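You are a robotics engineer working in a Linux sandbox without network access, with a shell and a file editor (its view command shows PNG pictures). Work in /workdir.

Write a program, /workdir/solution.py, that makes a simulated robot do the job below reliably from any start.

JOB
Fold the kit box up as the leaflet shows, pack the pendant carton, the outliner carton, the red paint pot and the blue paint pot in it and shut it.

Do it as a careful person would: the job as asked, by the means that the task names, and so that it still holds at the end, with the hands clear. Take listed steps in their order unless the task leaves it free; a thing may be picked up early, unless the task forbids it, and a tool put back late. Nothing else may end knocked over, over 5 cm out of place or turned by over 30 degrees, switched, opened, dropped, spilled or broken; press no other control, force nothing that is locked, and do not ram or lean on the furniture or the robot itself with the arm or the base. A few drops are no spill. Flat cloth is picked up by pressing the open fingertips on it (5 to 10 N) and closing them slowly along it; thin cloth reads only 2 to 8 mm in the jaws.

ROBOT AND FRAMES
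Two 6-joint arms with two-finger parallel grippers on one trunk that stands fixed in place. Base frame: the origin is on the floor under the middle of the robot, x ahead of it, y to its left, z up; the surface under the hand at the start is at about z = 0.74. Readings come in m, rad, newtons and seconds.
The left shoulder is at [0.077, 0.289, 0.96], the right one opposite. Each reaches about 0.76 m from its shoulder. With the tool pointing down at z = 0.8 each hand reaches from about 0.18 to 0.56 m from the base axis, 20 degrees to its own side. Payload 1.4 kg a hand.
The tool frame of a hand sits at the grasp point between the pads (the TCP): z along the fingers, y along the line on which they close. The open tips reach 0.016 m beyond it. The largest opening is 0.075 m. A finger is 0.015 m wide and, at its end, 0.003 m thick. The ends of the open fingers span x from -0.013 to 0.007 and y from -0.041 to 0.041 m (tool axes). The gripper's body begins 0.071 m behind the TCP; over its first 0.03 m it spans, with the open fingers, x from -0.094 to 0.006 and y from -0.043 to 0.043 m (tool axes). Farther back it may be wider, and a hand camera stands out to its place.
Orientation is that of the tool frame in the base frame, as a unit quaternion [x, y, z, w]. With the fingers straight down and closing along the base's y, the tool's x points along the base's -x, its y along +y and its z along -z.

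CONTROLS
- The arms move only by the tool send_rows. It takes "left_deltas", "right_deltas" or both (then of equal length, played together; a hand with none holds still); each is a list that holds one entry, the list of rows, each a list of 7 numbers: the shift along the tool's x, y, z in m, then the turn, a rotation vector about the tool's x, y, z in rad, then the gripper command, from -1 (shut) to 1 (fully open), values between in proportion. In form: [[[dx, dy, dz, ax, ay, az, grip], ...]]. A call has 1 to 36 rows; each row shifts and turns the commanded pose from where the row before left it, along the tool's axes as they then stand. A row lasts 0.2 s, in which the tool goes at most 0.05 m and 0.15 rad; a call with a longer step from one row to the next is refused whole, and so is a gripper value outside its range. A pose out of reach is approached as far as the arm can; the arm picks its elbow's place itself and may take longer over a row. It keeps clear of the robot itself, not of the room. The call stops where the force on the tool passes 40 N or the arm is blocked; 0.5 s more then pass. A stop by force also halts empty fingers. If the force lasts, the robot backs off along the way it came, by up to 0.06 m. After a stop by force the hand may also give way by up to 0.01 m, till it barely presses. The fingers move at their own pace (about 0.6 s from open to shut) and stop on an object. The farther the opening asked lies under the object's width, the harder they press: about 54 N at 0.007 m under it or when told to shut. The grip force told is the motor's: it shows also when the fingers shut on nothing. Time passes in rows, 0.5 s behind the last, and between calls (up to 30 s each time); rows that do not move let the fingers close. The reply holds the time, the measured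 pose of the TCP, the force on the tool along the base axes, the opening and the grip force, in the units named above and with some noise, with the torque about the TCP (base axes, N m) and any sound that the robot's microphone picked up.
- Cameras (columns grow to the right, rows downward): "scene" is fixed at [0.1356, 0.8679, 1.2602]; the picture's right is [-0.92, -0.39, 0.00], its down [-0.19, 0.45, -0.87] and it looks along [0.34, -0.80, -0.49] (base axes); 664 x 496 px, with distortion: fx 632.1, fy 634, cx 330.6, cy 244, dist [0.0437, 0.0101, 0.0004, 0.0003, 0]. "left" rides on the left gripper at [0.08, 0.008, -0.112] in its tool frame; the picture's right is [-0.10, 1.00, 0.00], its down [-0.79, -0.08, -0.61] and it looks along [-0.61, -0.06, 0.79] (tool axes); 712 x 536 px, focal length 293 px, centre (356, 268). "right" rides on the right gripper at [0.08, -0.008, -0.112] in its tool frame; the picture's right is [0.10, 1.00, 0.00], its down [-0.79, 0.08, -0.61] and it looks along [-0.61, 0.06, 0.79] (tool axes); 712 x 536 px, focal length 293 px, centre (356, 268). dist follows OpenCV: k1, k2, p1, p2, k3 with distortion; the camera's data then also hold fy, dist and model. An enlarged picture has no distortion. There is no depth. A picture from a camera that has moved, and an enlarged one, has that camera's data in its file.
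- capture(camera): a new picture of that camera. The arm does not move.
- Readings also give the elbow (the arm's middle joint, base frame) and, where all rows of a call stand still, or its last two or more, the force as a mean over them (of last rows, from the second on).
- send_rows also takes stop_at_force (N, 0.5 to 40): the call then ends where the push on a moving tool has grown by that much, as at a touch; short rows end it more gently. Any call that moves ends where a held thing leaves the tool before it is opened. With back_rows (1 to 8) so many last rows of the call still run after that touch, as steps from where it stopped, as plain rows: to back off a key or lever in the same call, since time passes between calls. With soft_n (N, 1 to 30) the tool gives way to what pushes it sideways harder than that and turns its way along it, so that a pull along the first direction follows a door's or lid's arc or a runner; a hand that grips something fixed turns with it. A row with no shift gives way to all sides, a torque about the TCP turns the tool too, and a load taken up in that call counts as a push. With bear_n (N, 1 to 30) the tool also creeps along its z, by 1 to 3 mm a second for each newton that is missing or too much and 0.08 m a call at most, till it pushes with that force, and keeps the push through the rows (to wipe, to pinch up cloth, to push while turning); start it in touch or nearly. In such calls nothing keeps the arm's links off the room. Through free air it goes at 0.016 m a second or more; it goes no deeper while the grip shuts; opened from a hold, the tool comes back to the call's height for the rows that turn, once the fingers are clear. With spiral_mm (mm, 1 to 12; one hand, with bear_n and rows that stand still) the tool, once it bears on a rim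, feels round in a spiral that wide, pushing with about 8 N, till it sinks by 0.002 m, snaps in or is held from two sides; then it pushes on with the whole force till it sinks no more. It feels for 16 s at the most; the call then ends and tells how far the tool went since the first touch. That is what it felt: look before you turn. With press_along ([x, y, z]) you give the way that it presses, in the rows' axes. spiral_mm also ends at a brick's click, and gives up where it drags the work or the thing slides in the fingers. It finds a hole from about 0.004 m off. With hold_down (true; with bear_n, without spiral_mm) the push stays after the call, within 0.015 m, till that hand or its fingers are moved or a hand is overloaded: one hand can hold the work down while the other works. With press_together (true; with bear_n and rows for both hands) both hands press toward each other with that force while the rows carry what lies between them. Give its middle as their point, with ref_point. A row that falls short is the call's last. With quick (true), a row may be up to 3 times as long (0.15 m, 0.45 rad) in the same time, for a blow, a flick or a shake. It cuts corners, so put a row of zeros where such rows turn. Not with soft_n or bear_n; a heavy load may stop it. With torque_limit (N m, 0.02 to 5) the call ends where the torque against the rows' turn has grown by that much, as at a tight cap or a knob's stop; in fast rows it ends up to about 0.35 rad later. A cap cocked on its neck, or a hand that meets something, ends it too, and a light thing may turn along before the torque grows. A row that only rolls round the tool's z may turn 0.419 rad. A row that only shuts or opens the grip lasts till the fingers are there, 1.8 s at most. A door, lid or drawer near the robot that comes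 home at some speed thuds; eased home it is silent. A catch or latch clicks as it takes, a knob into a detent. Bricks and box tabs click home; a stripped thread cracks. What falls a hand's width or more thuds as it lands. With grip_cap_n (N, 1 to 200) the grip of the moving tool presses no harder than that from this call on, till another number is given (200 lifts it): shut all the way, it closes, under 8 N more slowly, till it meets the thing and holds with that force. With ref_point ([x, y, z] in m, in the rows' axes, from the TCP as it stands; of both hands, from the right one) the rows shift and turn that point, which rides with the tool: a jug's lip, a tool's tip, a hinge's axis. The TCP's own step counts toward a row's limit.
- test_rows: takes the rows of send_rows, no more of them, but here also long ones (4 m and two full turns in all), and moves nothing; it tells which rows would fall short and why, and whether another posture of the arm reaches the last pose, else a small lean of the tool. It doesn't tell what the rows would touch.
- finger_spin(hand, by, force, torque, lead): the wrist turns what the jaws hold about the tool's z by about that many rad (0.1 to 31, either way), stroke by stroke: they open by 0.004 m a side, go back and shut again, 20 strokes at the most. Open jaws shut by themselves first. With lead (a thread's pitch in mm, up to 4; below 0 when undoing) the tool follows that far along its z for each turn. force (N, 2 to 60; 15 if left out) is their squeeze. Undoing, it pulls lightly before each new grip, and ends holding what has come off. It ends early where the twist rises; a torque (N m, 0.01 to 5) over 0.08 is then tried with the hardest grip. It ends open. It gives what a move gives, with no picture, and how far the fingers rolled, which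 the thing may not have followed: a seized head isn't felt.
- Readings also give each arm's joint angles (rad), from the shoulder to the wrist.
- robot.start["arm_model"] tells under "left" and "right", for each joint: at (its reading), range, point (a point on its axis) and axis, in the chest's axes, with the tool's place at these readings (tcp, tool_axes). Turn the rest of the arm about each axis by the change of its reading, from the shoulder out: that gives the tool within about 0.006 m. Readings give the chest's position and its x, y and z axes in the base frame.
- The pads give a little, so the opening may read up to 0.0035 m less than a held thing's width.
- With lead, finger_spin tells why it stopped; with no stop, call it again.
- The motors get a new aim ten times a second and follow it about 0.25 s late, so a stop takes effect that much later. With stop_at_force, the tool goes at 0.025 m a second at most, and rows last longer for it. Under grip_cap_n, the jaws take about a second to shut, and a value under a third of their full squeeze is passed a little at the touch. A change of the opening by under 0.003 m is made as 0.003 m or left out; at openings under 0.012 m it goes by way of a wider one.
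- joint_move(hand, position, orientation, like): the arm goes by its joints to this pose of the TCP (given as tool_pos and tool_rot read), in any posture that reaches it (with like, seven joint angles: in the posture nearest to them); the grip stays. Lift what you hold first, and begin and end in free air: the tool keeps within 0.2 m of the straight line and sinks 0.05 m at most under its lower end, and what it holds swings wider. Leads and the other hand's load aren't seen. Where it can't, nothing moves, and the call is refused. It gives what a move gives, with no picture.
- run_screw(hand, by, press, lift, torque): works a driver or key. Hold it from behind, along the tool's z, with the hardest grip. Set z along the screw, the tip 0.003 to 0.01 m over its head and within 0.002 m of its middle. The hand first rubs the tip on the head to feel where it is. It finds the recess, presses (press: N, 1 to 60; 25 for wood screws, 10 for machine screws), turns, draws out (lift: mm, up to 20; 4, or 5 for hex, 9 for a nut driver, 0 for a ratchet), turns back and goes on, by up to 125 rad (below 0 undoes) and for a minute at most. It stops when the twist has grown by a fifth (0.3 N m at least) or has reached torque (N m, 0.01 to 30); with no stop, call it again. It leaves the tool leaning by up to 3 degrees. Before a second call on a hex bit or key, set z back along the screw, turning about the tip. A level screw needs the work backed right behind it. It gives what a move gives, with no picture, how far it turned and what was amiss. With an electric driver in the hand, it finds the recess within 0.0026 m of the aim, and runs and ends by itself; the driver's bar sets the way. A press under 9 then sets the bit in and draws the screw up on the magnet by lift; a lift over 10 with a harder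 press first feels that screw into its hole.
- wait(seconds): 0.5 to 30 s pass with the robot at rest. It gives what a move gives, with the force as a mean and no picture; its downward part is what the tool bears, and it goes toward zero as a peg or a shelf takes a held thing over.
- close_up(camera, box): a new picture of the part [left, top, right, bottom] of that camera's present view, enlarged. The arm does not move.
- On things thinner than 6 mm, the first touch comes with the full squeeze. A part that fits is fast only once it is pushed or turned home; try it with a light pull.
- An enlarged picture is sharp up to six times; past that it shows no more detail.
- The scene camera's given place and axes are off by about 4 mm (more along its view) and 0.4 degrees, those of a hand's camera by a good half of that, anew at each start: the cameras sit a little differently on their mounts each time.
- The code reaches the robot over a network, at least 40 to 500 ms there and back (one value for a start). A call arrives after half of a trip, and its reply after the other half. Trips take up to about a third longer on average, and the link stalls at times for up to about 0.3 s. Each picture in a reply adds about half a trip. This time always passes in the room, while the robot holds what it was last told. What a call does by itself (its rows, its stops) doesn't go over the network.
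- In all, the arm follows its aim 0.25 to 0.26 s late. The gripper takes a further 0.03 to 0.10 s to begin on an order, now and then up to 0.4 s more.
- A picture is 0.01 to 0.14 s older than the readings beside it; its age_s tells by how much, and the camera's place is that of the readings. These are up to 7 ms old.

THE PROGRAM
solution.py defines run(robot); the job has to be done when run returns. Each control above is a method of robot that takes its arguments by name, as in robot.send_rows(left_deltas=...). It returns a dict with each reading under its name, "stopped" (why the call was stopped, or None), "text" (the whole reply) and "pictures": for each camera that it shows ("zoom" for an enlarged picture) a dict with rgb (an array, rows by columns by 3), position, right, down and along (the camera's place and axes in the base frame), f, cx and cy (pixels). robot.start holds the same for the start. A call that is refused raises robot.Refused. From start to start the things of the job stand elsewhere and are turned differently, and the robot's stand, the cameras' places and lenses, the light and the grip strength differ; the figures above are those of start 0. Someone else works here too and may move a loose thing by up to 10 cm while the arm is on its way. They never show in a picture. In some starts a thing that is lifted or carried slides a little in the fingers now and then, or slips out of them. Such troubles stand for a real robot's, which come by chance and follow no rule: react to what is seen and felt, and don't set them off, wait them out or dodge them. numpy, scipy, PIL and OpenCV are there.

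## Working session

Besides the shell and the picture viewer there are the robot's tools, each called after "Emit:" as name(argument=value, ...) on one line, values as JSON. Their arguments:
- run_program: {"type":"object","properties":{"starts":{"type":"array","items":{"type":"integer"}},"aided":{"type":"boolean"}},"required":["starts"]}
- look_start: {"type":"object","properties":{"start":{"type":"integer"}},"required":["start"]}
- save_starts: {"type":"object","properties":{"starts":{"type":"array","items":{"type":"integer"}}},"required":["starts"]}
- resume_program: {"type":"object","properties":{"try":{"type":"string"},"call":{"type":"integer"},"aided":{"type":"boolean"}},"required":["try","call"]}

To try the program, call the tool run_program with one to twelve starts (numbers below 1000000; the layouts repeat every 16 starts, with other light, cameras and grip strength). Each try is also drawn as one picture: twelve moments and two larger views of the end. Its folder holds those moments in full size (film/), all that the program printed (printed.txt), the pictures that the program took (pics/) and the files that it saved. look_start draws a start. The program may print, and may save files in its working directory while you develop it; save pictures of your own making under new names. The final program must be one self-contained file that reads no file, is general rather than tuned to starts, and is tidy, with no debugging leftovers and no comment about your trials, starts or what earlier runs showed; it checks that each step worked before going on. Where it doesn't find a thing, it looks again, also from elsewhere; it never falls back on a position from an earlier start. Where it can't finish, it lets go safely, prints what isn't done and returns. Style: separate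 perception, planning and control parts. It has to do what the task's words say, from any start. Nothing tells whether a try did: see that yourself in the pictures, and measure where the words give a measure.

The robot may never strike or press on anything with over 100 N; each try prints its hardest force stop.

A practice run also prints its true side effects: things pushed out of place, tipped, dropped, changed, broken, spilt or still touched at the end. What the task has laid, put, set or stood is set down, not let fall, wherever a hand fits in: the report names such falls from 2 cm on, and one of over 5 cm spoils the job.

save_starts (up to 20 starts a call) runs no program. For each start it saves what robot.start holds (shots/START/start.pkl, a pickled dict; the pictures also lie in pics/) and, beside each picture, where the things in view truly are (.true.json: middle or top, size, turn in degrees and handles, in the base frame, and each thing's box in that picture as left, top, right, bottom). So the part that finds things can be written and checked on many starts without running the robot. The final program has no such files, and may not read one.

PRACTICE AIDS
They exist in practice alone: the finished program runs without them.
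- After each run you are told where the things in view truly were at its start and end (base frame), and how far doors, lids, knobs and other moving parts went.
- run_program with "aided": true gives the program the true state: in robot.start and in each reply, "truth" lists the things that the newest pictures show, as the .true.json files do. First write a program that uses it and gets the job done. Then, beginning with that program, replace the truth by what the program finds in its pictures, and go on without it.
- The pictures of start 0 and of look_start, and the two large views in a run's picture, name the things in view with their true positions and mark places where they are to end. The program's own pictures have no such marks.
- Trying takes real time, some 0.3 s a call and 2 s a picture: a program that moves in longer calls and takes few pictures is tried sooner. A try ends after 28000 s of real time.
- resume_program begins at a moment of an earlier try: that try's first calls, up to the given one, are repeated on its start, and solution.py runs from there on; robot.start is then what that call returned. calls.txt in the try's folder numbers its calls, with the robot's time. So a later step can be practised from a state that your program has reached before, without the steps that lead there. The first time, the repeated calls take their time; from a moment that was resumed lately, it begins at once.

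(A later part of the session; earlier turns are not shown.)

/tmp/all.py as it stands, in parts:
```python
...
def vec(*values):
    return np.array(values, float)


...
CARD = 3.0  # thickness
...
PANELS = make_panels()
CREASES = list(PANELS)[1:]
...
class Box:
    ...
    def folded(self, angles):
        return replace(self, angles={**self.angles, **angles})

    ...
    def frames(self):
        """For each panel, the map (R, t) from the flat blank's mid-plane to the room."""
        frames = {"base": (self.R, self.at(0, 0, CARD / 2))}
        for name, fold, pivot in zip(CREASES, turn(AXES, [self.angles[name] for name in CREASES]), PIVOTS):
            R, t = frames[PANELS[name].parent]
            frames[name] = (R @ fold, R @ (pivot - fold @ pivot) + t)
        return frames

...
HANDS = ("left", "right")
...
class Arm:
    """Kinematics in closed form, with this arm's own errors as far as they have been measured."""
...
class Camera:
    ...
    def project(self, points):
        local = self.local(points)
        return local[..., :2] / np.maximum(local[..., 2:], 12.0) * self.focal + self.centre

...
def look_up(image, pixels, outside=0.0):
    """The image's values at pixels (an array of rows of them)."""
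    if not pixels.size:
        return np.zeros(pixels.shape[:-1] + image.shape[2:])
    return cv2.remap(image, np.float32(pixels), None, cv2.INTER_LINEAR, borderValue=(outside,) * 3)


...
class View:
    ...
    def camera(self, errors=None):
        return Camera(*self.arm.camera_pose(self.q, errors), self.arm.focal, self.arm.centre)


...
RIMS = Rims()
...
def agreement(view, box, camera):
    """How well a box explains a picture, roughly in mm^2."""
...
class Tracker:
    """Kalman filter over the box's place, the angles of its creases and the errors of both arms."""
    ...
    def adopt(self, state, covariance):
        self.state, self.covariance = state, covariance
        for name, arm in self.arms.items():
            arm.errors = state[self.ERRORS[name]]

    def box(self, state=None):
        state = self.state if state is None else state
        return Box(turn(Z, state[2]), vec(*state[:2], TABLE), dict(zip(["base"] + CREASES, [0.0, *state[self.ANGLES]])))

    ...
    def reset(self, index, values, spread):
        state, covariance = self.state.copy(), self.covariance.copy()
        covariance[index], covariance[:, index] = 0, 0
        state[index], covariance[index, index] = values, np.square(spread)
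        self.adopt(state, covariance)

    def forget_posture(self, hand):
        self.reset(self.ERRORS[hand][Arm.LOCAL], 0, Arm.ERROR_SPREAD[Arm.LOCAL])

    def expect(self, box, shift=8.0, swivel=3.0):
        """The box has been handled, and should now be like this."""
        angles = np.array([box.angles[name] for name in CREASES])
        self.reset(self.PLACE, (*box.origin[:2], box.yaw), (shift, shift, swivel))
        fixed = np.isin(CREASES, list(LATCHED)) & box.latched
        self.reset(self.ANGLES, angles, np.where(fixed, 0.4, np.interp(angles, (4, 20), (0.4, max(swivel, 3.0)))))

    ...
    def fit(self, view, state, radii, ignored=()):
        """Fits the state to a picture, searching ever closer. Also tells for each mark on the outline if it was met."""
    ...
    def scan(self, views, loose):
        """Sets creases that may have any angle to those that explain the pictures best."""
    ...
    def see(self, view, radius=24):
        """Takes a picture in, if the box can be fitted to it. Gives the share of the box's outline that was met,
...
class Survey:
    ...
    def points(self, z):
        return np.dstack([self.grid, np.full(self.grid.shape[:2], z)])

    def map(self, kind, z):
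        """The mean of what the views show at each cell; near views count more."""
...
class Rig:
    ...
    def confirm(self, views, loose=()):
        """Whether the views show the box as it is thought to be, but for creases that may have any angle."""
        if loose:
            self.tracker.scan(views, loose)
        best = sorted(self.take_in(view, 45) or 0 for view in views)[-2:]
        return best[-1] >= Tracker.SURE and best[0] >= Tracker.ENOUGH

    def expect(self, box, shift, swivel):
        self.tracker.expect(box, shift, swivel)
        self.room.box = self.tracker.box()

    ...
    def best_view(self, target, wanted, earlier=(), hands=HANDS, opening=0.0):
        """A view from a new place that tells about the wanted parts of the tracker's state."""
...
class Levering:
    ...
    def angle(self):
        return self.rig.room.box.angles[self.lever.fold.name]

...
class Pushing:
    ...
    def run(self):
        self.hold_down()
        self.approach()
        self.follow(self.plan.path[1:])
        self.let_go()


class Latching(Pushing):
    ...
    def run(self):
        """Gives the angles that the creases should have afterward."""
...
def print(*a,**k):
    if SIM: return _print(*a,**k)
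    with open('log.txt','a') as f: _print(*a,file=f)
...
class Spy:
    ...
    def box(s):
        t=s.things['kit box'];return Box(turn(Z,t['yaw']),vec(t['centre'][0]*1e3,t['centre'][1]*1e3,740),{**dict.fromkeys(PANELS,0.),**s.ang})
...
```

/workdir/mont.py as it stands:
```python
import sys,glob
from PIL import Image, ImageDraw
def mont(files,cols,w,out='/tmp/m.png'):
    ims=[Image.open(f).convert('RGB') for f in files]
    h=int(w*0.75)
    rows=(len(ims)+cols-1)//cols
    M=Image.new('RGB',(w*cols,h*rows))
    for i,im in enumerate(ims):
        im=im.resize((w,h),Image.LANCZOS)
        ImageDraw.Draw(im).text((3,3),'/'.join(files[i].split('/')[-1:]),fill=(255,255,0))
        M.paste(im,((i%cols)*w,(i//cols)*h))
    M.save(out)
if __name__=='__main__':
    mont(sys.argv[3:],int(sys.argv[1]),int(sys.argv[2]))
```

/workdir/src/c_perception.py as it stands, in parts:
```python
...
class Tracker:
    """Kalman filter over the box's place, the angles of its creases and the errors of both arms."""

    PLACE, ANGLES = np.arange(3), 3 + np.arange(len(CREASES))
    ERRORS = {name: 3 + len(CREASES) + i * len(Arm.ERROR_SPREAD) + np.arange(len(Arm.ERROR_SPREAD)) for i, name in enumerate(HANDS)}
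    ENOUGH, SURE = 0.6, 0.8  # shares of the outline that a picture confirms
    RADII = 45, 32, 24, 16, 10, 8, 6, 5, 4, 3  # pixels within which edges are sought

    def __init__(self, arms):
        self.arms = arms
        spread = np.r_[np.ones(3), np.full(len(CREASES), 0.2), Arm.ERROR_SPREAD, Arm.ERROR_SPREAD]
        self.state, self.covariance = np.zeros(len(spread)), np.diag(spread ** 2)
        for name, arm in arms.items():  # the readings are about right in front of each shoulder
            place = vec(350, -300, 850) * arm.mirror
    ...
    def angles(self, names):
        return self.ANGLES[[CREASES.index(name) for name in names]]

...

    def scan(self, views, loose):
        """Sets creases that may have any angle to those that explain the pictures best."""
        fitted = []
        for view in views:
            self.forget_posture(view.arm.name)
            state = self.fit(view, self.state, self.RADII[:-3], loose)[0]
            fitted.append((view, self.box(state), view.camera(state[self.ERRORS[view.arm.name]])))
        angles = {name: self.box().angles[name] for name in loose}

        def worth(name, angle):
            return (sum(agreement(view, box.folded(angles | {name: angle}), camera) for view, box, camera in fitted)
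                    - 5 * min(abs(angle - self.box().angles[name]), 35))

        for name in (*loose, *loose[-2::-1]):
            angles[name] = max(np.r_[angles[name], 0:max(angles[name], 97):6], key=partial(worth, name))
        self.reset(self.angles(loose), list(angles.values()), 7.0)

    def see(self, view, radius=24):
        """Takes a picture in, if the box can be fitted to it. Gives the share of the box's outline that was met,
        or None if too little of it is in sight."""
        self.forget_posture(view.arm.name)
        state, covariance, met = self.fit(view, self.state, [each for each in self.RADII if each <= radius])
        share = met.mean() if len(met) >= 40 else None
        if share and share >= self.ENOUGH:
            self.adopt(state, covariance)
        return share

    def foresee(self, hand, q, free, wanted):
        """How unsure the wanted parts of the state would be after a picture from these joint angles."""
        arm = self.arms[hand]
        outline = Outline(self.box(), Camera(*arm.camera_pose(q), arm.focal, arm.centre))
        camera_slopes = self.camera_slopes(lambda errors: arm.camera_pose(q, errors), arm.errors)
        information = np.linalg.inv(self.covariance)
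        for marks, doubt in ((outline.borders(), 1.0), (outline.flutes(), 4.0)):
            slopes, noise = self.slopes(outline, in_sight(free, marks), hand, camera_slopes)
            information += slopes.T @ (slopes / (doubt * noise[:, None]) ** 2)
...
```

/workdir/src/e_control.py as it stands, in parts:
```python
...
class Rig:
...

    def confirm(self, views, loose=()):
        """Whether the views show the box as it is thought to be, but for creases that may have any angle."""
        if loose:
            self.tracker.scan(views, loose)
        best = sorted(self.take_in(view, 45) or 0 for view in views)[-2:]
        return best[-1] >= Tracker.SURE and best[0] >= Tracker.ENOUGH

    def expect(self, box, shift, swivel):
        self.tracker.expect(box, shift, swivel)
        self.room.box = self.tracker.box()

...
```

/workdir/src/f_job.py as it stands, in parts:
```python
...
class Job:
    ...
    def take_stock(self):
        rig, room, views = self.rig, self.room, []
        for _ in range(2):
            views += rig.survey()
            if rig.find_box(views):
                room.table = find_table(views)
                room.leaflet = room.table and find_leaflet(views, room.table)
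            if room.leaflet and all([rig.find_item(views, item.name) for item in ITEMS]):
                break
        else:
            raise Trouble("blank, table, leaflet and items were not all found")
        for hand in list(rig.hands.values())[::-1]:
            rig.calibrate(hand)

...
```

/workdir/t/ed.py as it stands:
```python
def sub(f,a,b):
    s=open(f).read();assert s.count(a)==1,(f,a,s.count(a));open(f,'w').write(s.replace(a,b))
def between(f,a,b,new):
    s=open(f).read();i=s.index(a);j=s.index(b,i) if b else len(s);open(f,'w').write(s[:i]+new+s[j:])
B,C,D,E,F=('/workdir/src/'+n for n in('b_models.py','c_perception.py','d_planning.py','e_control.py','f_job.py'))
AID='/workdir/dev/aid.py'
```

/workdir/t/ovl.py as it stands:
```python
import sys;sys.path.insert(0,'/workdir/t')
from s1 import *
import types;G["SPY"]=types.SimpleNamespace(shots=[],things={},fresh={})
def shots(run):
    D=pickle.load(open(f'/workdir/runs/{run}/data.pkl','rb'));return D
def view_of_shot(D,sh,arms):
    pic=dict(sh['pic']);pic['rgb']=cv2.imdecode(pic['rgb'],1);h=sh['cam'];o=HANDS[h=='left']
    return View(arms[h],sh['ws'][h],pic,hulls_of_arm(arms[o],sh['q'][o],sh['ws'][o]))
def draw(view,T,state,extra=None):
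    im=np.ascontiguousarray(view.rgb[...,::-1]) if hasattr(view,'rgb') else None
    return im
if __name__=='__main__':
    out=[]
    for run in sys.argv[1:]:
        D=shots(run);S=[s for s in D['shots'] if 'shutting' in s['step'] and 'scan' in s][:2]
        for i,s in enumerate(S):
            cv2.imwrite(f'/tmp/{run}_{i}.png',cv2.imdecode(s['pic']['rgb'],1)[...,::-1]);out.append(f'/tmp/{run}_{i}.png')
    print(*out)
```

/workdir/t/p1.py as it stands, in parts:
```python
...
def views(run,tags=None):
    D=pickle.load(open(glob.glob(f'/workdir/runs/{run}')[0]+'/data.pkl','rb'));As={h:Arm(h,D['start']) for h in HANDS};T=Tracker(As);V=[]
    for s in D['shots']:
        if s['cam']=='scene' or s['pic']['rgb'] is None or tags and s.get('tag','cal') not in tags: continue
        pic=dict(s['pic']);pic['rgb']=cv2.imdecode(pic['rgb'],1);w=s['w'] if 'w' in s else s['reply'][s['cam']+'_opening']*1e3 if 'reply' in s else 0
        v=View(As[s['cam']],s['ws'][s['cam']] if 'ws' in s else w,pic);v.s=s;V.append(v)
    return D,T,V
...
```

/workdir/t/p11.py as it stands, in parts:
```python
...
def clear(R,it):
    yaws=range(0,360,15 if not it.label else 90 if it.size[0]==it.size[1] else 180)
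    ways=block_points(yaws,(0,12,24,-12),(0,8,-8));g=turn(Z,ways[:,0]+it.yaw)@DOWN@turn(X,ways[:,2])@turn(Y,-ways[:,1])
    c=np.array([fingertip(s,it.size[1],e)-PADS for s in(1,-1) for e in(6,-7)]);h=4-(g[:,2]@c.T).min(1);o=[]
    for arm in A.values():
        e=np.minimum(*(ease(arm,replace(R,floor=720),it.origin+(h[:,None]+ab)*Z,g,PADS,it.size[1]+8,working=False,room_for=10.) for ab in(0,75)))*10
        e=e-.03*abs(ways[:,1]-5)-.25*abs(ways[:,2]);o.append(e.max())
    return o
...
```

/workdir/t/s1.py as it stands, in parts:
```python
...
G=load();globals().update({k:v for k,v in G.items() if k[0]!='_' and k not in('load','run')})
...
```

View /tmp/m.png

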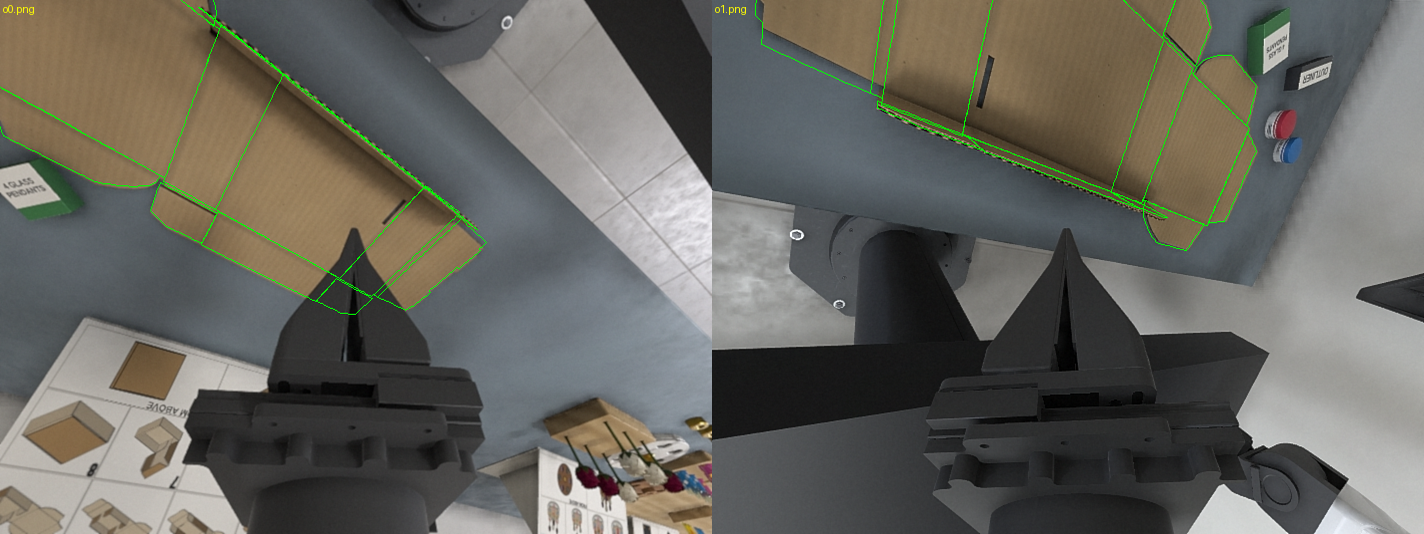

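```bash
cd /workdir/t && cat > e64.py <<'E'
from ed import *
between(C,'    def scan(self, views, loose):','    def see(self, view',
'''    def scan(self, views, loose):
        """Guesses at the angles of creases that may have any: those that explain the pictures best, and a rival."""
        fitted = []
        for view in views:
            self.forget_posture(view.arm.name)
            state = self.fit(view, self.state, self.RADII[:-3], loose)[0]
            fitted.append((view, self.box(state), view.camera(state[self.ERRORS[view.arm.name]])))
        angles = {name: self.box().angles[name] for name in loose}

        def worth(name, angle):
            return (sum(agreement(view, box.folded(angles | {name: angle}), camera) for view, box, camera in fitted)
                    - 5 * min(abs(angle - self.box().angles[name]), 35))

        for name in (*loose, *loose[-2::-1]):
            ranked = sorted(np.r_[angles[name], 0:max(angles[name], 97):6], key=partial(worth, name), reverse=True)
            angles[name] = ranked[0]
        bumps = [angle for i, angle in enumerate(ranked) if i and np.abs(np.array(ranked[:i]) - angle).min() > 6.1]
        return [angles] + [angles | {loose[0]: angle} for angle in bumps[:1]]

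    def explain(self, views, loose=()):
        """Takes pictures in; where they fit badly, other guesses and another order are tried.
        Gives the two best shares of the outline that they confirm."""
        guesses = self.scan(views, loose) if loose else [{}]
        before, outcomes = (self.state, self.covariance), []
        for order, guess in itertools.product((1, -1)[:len(views)], guesses):
            self.adopt(*before)
            self.reset(self.angles(guess), list(guess.values()), 7.0)
            outcomes.append((sorted(self.see(view, 45) or 0 for view in views[::order])[-2:], self.state, self.covariance))
            if outcomes[-1][0][0] >= self.CLEAR:
                break
        shares, *best = max(outcomes, key=lambda outcome: sum(outcome[0]))
        self.adopt(*best)
        return shares

''')
sub(C,"ENOUGH, SURE = 0.6, 0.8  #","ENOUGH, SURE, CLEAR = 0.6, 0.8, 0.9  #")
sub(C,"return self.ANGLES[[CREASES.index(name) for name in names]]","return self.ANGLES[np.array([CREASES.index(name) for name in names], int)]")
between(E,'    def confirm(self, views','    def expect(self','''    def confirm(self, views, loose=(), enough=Tracker.ENOUGH):
        """Whether the views show the box as it is thought to be, but for creases that may have any angle."""
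        shares = self.tracker.explain(views, loose)
        self.room.box = self.tracker.box()
        return shares[-1] >= Tracker.SURE and shares[0] >= enough

''')
sub(E,'''            for _ in range(2):
                views.append(self.best_view(target, wanted, views))
                before = self.tracker.state, self.tracker.covariance
                if self.confirm(views, loose):
                    return
                self.tracker.adopt(*before)
''','''            for enough in (Tracker.SURE, Tracker.ENOUGH):
                views.append(self.best_view(target, wanted, views))
                before = self.tracker.state, self.tracker.covariance
                if self.confirm(views, loose, enough):
                    return
                self.tracker.adopt(*before)
''')
E
python3 e64.py; cat > cf.py <<'E'
import sys;sys.path.insert(0,'/workdir/t')
from ovl import *
def one(run):
    D=shots(run);arms={h:Arm(h,D['start']) for h in HANDS};T=Tracker(arms);rows=[]
    for i,s in enumerate(D['shots']):
        for sc in s.get('scan',[])[:1]:
            T.adopt(*sc['before']);V=[view_of_shot(D,x,arms) for x in D['shots'][i-sc['n']+1:i+1]];fresh={}
            for x in D['shots'][i-sc['n']+1:i+1]: fresh|=x['fresh']
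            G['SHARES'].clear();sh=T.explain(V,sc['loose']);B=T.box();n=sc['loose'][0]
            rows.append((run[-7:],s['step'][:22],sh,list(G['SHARES']),B.angles[n],fresh.get(n,np.nan)))
    return rows
if __name__=='__main__':
    rows=sum(Pool(2).map(one,[os.path.basename(d) for d in sorted(glob.glob('/workdir/runs/%s*'%sys.argv[1]))]),[])
    print(len(rows))
    for r,st,sh,al,a,t in rows:
        if min(sh)<.85 or abs(a-t)>5: print(r,st,*['%.0f'%(100*x) for x in sh],'|',*al,'| %.0f/%.0f'%(a,t))
E
time python3 cf.py 063_
```

```text
471
start10 folding the flap 83 94 | 92 82 86 76 83 94 76 84 | 69/68
start16 lifting the wing+ 80 95 | 94 76 81 72 80 95 76 76 | 67/66
start19 folding the side- 76 94 | 94 76 63 66 77 83 66 64 | 85/82
start19 folding the back ear- 85 97 | 97 84 97 81 81 96 85 97 | 23/96
start19 folding the front ear- 85 93 | 95 81 85 93 | 81/86
start19 lifting the wing+ 84 87 | 87 78 81 75 84 87 79 81 | 38/38
start20 lifting the side- 96 | 96 | 21/12
start20 lifting the wing+ 84 92 | 84 91 66 87 92 84 87 64 | 83/82
start21 lifting the side+ 97 | 97 | 22/15
start21 lifting the side+ 98 | 98 | 34/28
start21 lifting the side+ 99 | 99 | 48/40
start21 shutting the lid 85 | 85 58 | 61/61
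start22 lifting the side+ 96 | 96 | 21/16
start22 folding the back ear- 96 97 | 96 97 | 92/86
start22 folding the front ear- 82 98 | 98 81 82 98 | 54/53
start22 folding the front ear- 82 97 | 97 82 80 97 | 97/97
start23 lifting the side+ 95 | 95 | 22/10
start23 lifting the side+ 94 | 94 | 31/24
start23 lifting the side+ 97 | 97 | 42/36
start24 folding the side+ 75 94 | 94 75 64 68 46 94 69 64 | 80/72
start25 lifting the wing+ 85 93 | 92 84 73 77 85 93 80 73 | 86/85
start27 lifting the side+ 95 | 95 | 23/18
start27 lifting the side+ 94 | 94 | 35/26
start27 lifting the side+ 96 | 96 | 47/39
real	3m22.963s
user	6m40.567s
sys	0m1.061s
```

```bash
cd /workdir/t && cat > e64b.py <<'E'
from ed import *
between(C,'    def explain(self, views','    def see(self, view',
'''    def explain(self, views, loose=()):
        """Takes pictures in; where they fit badly, other guesses and another order are tried.
        Gives the two best shares of the outline that they confirm."""
        guesses = self.scan(views, loose) if loose else [{}]
        before, best = (self.state, self.covariance), (-np.inf,)
        for order, guess in itertools.product((1, -1)[:len(views)], guesses):
            self.adopt(*before)
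            self.reset(self.angles(guess), list(guess.values()), 7.0)
            shares, worth = [], -400.0 * (guess is not guesses[0])
            for view in views[::order]:
                shares.append(self.see(view, 45) or 0)
                worth += agreement(view, self.box(), view.camera())
            if DEBUG: DEBUG.append((np.round(shares,2),int(worth),[round(self.box().angles[n]) for n in loose[:1]]))
            best = max(best, (worth, sorted(shares)[-2:], self.state, self.covariance), key=lambda outcome: outcome[0])
            if best[1][0] >= self.CLEAR:
                break
        self.adopt(*best[2:])
        return best[1]

''')
E
python3 e64b.py; sed -i "s/G\['SHARES'\].clear();/G['DEBUG']=[0];/; s/list(G\['SHARES'\])/G['DEBUG'][1:]/; s/if min(sh)<.85 or abs(a-t)>5: print(r,st,.*/if len(al)>1: print(r,st,'%.0f\/%.0f'%(a,t),*['| %s %d %d'%(' '.join('%.0f'%(100*x) for x in s),w-al[0][1],g[0]) for s,w,g in al])/" cf.py; time python3 cf.py 063_
```

```text
471
start10 lifting the wing- 80/79 | 83 92 0 83 | 86 84 -11720 0 | 98 97 1454 80
start10 folding the wing- 95/83 | 80 91 0 95 | 87 86 -17724 0 | 94 94 -617 86 | 86 87 -18014 0
start10 lifting the flap 38/36 | 92 84 0 38 | 79 73 -25965 113 | 86 93 1061 38 | 75 77 -24926 107
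start10 folding the flap 68/68 | 92 82 0 68 | 86 76 -29061 0 | 83 94 -794 69 | 76 84 -28668 0
start16 lifting the side+ 61/61 | 89 95 0 61 | 64 68 -35374 6 | 94 88 -56 61 | 79 61 -22480 -40
start16 lifting the wing+ 66/66 | 88 0 66 | 63 -9914 0
start16 lifting the wing+ 67/66 | 94 76 0 67 | 81 72 -5638 -27 | 80 95 -593 67 | 76 76 -9798 -1
start16 folding the flap 72/71 | 84 82 0 79 | 88 82 -18054 0 | 90 96 6190 72 | 82 89 -18017 0
start18 folding the side+ 72/71 | 87 93 0 72 | 52 83 -17371 -28 | 93 86 -133 72 | 83 52 -14310 -28
start18 latching the front wal 88/90 | 89 95 0 89 | 49 82 -12576 -35 | 98 96 468 88
start18 lifting the wing+ 65/65 | 98 90 0 65 | 85 84 -23274 0 | 87 98 -330 65 | 82 85 -23456 0
start18 raising the lid 30/31 | 88 95 0 30 | 54 63 -127565 96 | 94 86 -695 30 | 63 54 -128097 96
start19 folding the side- 85/82 | 94 76 0 85 | 63 66 -39280 0 | 77 83 -371 85 | 66 64 -40169 0
start19 folding the back ear- 100/96 | 97 84 0 98 | 97 81 -1896 24 | 81 96 846 100 | 85 97 -1136 23
start19 folding the front ear+ 89/90 | 90 95 0 89 | 82 84 -3884 0 | 95 89 -120 90 | 84 78 -3720 0
start19 folding the front ear- 84/86 | 95 81 0 84 | 85 93 -217 81
start19 lifting the wing+ 38/38 | 87 78 0 38 | 81 75 -8639 4 | 84 87 -1200 38 | 79 81 -9658 3
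start19 folding the wing+ 95/94 | 98 90 0 95 | 85 77 -22488 0 | 89 98 -46 95 | 77 86 -22448 0
start19 raising the lid 29/nan | 92 86 0 29 | 58 57 -162791 90 | 89 92 -215 29 | 57 58 -162791 90
start20 folding the front ear+ 89/89 | 89 95 0 89 | 79 85 -3611 0 | 96 88 194 89 | 86 78 -3485 0
start20 raising the front wall 37/nan | 95 90 0 37 | 70 67 -12579 91 | 88 96 -200 37 | 69 73 -12462 95
start20 latching the front wal 87/90 | 86 100 0 87 | 53 66 -24188 -6 | 100 88 -75 87 | 66 58 -17509 -6
start20 lifting the wing+ 83/82 | 84 91 0 83 | 66 87 -16120 0 | 92 84 -395 83 | 87 64 -16224 0
start20 lifting the wing- 87/86 | 87 0 87 | 63 -8716 0
start20 raising the lid 29/30 | 89 100 0 29 | 53 72 -130755 100 | 100 88 -686 30 | 72 55 -130478 100
start20 shutting the lid 65/65 | 89 0 65 | 63 -16774 24
start21 folding the back ear- 97/95 | 96 89 0 97 | 96 88 -1547 24 | 89 97 869 97 | 89 97 -740 24
start21 folding the front ear- 85/86 | 90 98 0 85 | 99 91 397 85
start21 lifting the wing+ 63/63 | 88 0 63 | 60 -11609 0
start21 lifting the wing+ 64/63 | 87 99 0 63 | 82 86 -19627 0 | 99 89 304 64 | 86 83 -19356 0
start21 folding the wing+ 99/98 | 97 87 0 99 | 87 80 -12487 -18 | 86 99 -112 99 | 78 87 -9662 -18
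start21 lifting the wing- -1/0 | 96 89 0 -1 | 76 75 -29054 96 | 89 97 -154 -1 | 76 77 -29466 96
start21 lifting the flap 49/48 | 87 92 0 49 | 80 84 -19491 0 | 94 87 -612 49 | 84 80 -19836 0
start21 folding the flap 73/72 | 88 89 0 73 | 80 81 -21605 0 | 89 88 434 73 | 81 81 -21302 0
start21 shutting the lid 61/61 | 85 0 61 | 58 -18169 0
start22 folding the front ear+ 85/86 | 99 85 0 85 | 85 78 -3048 0 | 85 99 -525 86 | 78 86 -3583 0
start22 folding the front ear- 54/53 | 98 81 0 53 | 82 98 633 54
start22 folding the front ear- 97/97 | 97 82 0 97 | 80 97 97 97
start22 latching the front wal 88/90 | 89 96 0 89 | 93 91 414 88
start22 lifting the wing+ -0/0 | 88 98 0 0 | 97 88 897 0
start22 lifting the wing+ 17/17 | 88 0 17 | 88 -352 17
start22 lifting the wing+ 85/85 | 90 0 85 | 65 -16856 0
start22 lifting the wing+ 86/85 | 98 90 0 86 | 85 85 -19929 0 | 89 98 -543 86 | 85 85 -20240 0
start22 raising the lid 25/25 | 89 97 0 24 | 51 73 -125103 99 | 97 85 933 25 | 73 52 -125548 99
start22 raising the lid 18/19 | 90 99 0 18 | 52 68 -123428 96 | 98 88 -894 19 | 68 52 -123865 96
start22 raising the lid 30/32 | 89 97 0 30 | 51 59 -105300 84 | 98 88 -556 31 | 59 51 -105300 84
start22 shutting the lid 65/63 | 88 0 65 | 62 -16256 0
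start23 lifting the side- 81/79 | 89 89 0 81 | 71 76 -52112 12 | 91 91 140 81
start23 lifting the side+ -0/0 | 90 99 0 0 | 63 91 -8337 50 | 99 92 -1554 -1 | 89 70 -8885 50
start23 latching the front wal 87/90 | 86 89 0 90 | 50 60 -22346 0 | 91 98 474 87
start23 lifting the wing+ 83/82 | 98 87 0 83 | 85 83 -23094 0 | 85 99 -896 83 | 80 85 -24065 0
start23 lifting the flap 44/43 | 94 90 0 44 | 92 94 -132 44
start24 folding the side+ 80/72 | 94 75 0 80 | 64 68 -27918 18 | 46 94 -10167 81 | 69 64 -27358 18
start24 latching the front wal 61/62 | 97 88 0 61 | 93 91 112 61
start25 lifting the side+ 69/69 | 89 88 0 69 | 80 67 -20207 -30 | 90 94 133 69
start25 lifting the side- 61/60 | 89 97 0 61 | 94 97 -475 62 | 98 88 -33 61 | 98 88 -424 61
start25 folding the back ear- 95/94 | 96 88 0 94 | 92 88 -1928 25 | 90 96 121 95 | 89 92 -1800 25
start25 lifting the wing+ 86/85 | 92 84 0 86 | 73 77 -17022 0 | 85 93 -554 86 | 80 73 -16882 0
start25 lifting the flap 40/39 | 94 90 0 40 | 91 95 -71 40
start25 raising the lid 30/31 | 90 96 0 30 | 52 67 -133554 99 | 97 88 -574 31 | 67 53 -134265 99
start25 shutting the lid 64/62 | 90 0 64 | 60 -17389 0
start26 latching the front wal 88/90 | 87 95 0 89 | 55 83 -12539 -35 | 98 96 51 88
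start26 folding the wing- 97/97 | 90 95 0 98 | 79 84 -28318 0 | 92 88 1454 97 | 83 76 -27103 0
start26 shutting the lid 68/71 | 90 0 68 | 62 -13264 1
start27 lifting the side+ 41/39 | 87 77 0 -3 | 98 100 739 41
start27 lifting the side+ 13/39 | 92 79 0 13 | 99 100 -2258 41 | 88 78 -3102 2 | 100 99 -2335 41
start27 lifting the wing- 51/52 | 88 98 0 51 | 97 89 -35 51
start27 raising the lid 30/nan | 89 90 0 30 | 59 29 -160713 96 | 92 89 -520 30 | 29 59 -160713 96
start27 shutting the lid 90/95 | 96 87 0 90 | 88 86 -1260 82
real	3m23.256s
user	6m38.180s
sys	0m0.989s
```

```bash
cd /workdir/t && cat > e64c.py <<'E'
from ed import *
sub(C,"""                worth += agreement(view, self.box(), view.camera())
            if DEBUG: DEBUG.append((np.round(shares,2),int(worth),[round(self.box().angles[n]) for n in loose[:1]]))
""","""                worth += agreement(view, self.box(), view.camera()) + 15e3 * shares[-1]
""")
E
python3 e64c.py; cd ..; for d in runs/063_*; do echo "# $d"; awk '/^== shutting/,0' $d/log.txt | grep "ajar\|box\|Trying" | cut -c1-150; done; python3 t/ovl.py 063_start10 063_start16 063_start21 063_start26 >/dev/null; python3 mont.py 4 480 /tmp/063_start{10,16,21,26}_{0,1}.png
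```

```text
# runs/063_start10
    ajar [ 0 -2] [-1  3] back=90/90 lid=63/63 flap=66/64 edge [-89  97] 94
    ajar [-2  1] [-3  6] back=88/86 lid=71/73 flap=117/98 edge [-56  66] 97
  box [373  40] -2 [1 4] back=87/88 lid=91/94 flap=86/85 | 97[1] 98[1] 91[1] 98[2] 65[1] 84[1] 94 97 95 97
# runs/063_start16
    ajar [ 2 -3] [ 3 -1] back=89/90 lid=65/64 flap=60/60 edge [-91  97] 96
    ajar [-1  2] [1 2] back=86/86 lid=74/74 flap=116/100 edge [-54  65] 97
  box [370  16] -2 [ 2 -1] top=79/88 inner=101/91 back=88/88 lid=90/95 flap=86/85 w-=92/97 | 99[1] 92[1] 92[1] 96 97 96 97
# runs/063_start18
    ajar [ 4 -3] [6 0] back=89/90 lid=66/65 flap=63/65 edge [-90  93] 90
    ajar [ 3 -1] [5 2] back=86/86 lid=71/71 flap=115/112 edge [-55  71] 97
  box [375  17] -2 [ 7 -1] back=88/88 lid=90/95 flap=86/85 w-=92/97 | 98[2] 94[0] 87[1] 90 97 91 98
# runs/063_start19
    ajar [ 3 -3] [1 1] back=90/90 lid=68/68 flap=64/62 edge [-93  83] 99
    ajar [ 2 -1] [0 3] back=87/86 lid=74/74 flap=112/101 edge [-58  63] 96
  box [375  15] -1 [1 0] top=78/90 inner=101/90 back=89/88 lid=90/95 flap=86/85 be-=96/90 | 96[2] 95[1] 77[1] 98[1] 92[1] 94[1] 99 96 96 96
# runs/063_start20
    ajar [ 1 -3] [2 2] back=90/90 lid=65/65 flap=67/64 edge [-90  91] 89
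    ajar [1 0] [2 5] back=87/85 lid=71/72 flap=115/103 edge [-55  70] 94
  box [376  19] 0 [2 3] top=79/86 inner=101/93 back=88/88 lid=90/95 flap=84/85 be-=84/90 | 93[1] 98[2] 79[1] 99[1] 93[1] 98[0] 89 94 95 94
# runs/063_start21
    ajar [ 1 -5] [5 1] back=90/90 lid=61/61 flap=64/63 edge [-89 103] 85
    ajar [-1 -3] [3 3] back=87/87 lid=68/68 flap=119/113 edge [-53  76] 97
  box [370  20] -2 [6 0] back=88/88 lid=91/94 flap=86/84 | 96[1] 95[1] 79[0] 97[1] 93[2] 93[1] 85 97 99 96
# runs/063_start22
    ajar [ 3 -2] [0 2] back=88/90 lid=65/63 flap=54/54 edge [-92 104] 88
    ajar [1 5] [-1  4] back=86/86 lid=75/75 flap=117/92 edge [-54  62] 94
  box [367  13] -2 [-2  1] top=78/86 inner=101/94 back=89/88 lid=90/95 flap=86/85 | 93[1] 95[0] 78[1] 98[1] 88[1] 89[2] 88 94 92 95
# runs/063_start23
    ajar [ 1 -2] [ 1 -3] back=90/90 lid=65/65 flap=58/59 edge [-93  96] 92
    ajar [0 1] [0 1] back=87/88 lid=70/70 flap=115/110 edge [-56  71] 95
  box [373  15] -1 [ 1 -3] back=88/88 lid=91/95 flap=90/85 w-=92/98 | 98[1] 88[1] 99[1] 96[0] 93[1] 92 95 95 96
# runs/063_start24
# runs/063_start25
    ajar [ 1 -2] [2 0] back=89/90 lid=64/62 flap=62/62 edge [-89  99] 90
    ajar [-1  5] [1 2] back=85/86 lid=74/74 flap=117/95 edge [-53  65] 97
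  box [373  21] -1 [ 4 -1] back=88/88 lid=90/94 flap=86/86 | 95[1] 91[1] 80[1] 99[1] 92[1] 91[1] 90 97 98 99
# runs/063_start26
    ajar [1 1] [1 3] back=91/90 lid=62/63 flap=62/60 edge [-91 100] 91
    ajar [0 3] [0 5] back=90/86 lid=68/71 flap=117/109 edge [-57  69] 90
  box [373  37] 1 [3 1] back=87/(86) lid=90/95 flap=83/85 be-=83/90 | 95[1] 93[2] 96[1] 99[3] 85[1] 91[1] 91 90 93 91
# runs/063_start27
    ajar [ 1 -1] [ 3 -1] back=91/90 lid=65/65 flap=62/59 edge [-93  91] 92
    ajar [-1  2] [0 1] back=88/86 lid=71/74 flap=114/105 edge [-58  65] 97
  box [373  20] -1 [ 4 -3] back=88/(86) lid=90/95 flap=84/85 be-=83/90 | 96[2] 98[1] 99[2] 98[1] 97[0] 97[2] 92 97 96 87
```

View /tmp/m.png

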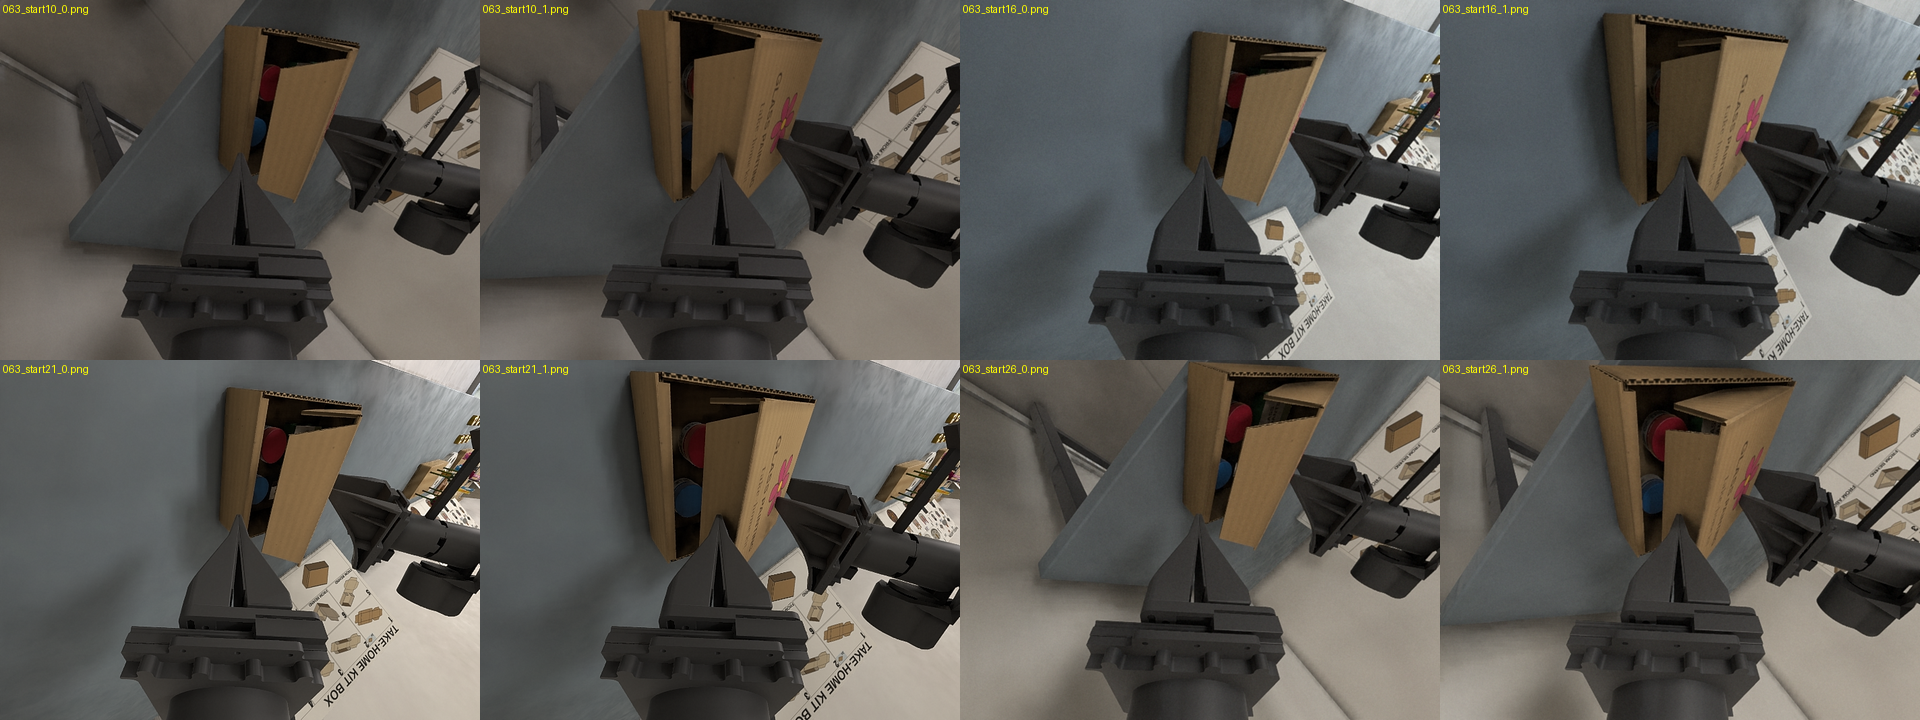

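```bash
cd /workdir/t && cat > fl.py <<'E'
import sys;sys.path.insert(0,'/workdir/t')
from ovl import *
def curve(view,box):
    camera=view.camera();rim=(RIMS.panel==list(PANELS).index('flap'))&(RIMS.outward[:,1]>-.5)&RIMS.straight
    tone=np.log(np.minimum(view.rgb[...,0],1.3*view.rgb[...,1])+10)
    out=[]
    for angle in range(60,136,2):
        R,t=box.folded({'flap':angle}).frames()['flap']
        px=camera.project((RIMS.points[rim]+vec(-2,3)[:,None,None]*RIMS.outward[rim])@R[:,:2].T+t-CARD/2*R[:,2])
        a,b=look_up(tone,px);free=look_up(view.free,px).min(0)>.99
        out.append(np.clip(a-b,-.2,.7)[free].mean())
    return np.array(out)
for d in sorted(glob.glob('/workdir/runs/063_*'))+glob.glob('/workdir/runs/06[0-2]_*'):
    run=os.path.basename(d);D=shots(run);arms={h:Arm(h,D['start']) for h in HANDS};T=Tracker(arms)
    for s in [s for s in D['shots'] if 'shutting' in s['step'] and 'scan' in s and s['scan'][0]['n']==1]:
        T.adopt(*s['scan'][0]['before']);v=view_of_shot(D,s,arms);sh=T.explain([v],('lid','flap'));B=T.box();c=curve(v,B)
        o=np.argsort(-c);second=[i for i in o if abs(i-o[0])>4][0]
        print(run,'lid %.0f/%.0f'%(B.angles['lid'],s['fresh'].get('lid',-1)),'flap %.0f'%B.angles['flap'],'edge',60+2*o[0],'true %.0f'%s['fresh'].get('flap',-1),'%.2f'%c.max(),'second',60+2*second,'%.2f'%c[second])
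E
python3 fl.py
```

```text
063_start10 lid 63/63 flap 66 edge 70 true 64 0.65 second 80 0.61
063_start10 lid 71/73 flap 117 edge 100 true 98 0.70 second 122 0.27
063_start16 lid 65/64 flap 60 edge 68 true 60 0.62 second 78 0.59
063_start16 lid 74/74 flap 116 edge 100 true 100 0.70 second 120 0.28
063_start18 lid 66/65 flap 63 edge 80 true 65 0.58 second 68 0.58
063_start18 lid 71/71 flap 115 edge 108 true 112 0.70 second 120 0.31
063_start19 lid 68/68 flap 64 edge 62 true 62 0.65 second 72 0.65
063_start19 lid 74/74 flap 112 edge 100 true 101 0.70 second 114 0.30
063_start20 lid 65/65 flap 67 edge 70 true 64 0.65 second 60 0.64
063_start20 lid 71/72 flap 115 edge 100 true 103 0.70 second 114 0.31
063_start21 lid 61/61 flap 64 edge 68 true 63 0.62 second 78 0.58
063_start21 lid 68/68 flap 119 edge 110 true 113 0.70 second 122 0.30
063_start22 lid 65/63 flap 54 edge 64 true 54 0.61 second 74 0.59
063_start22 lid 75/75 flap 117 edge 90 true 92 0.70 second 106 0.21
063_start23 lid 65/65 flap 58 edge 60 true 59 0.63 second 70 0.60
063_start23 lid 70/70 flap 115 edge 108 true 110 0.70 second 120 0.31
063_start25 lid 64/62 flap 62 edge 68 true 62 0.61 second 80 0.57
063_start25 lid 74/74 flap 117 edge 94 true 95 0.70 second 120 0.24
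063_start26 lid 62/63 flap 62 edge 64 true 60 0.58 second 74 0.56
063_start26 lid 68/71 flap 117 edge 112 true 109 0.69 second 122 0.30
063_start27 lid 65/65 flap 62 edge 66 true 59 0.66 second 76 0.62
063_start27 lid 71/74 flap 114 edge 108 true 105 0.70 second 118 0.30
062_start7 lid 60/60 flap 62 edge 62 true 60 0.58 second 72 0.56
062_start7 lid 66/64 flap 119 edge 110 true 114 0.70 second 122 0.30Traceback (most recent call last):
  File "/workdir/t/fl.py", line 14, in <module>
    run=os.path.basename(d);D=shots(run);arms={h:Arm(h,D['start']) for h in HANDS};T=Tracker(arms)
                              ~~~~~^^^^^
  File "/workdir/t/ovl.py", line 5, in shots
    D=pickle.load(open(f'/workdir/runs/{run}/data.pkl','rb'));return D
                  ~~~~^^^^^^^^^^^^^^^^^^^^^^^^^^^^^^^^^^^^^^
FileNotFoundError: [Errno 2] No such file or directory: '/workdir/runs/060_start7/data.pkl'
```

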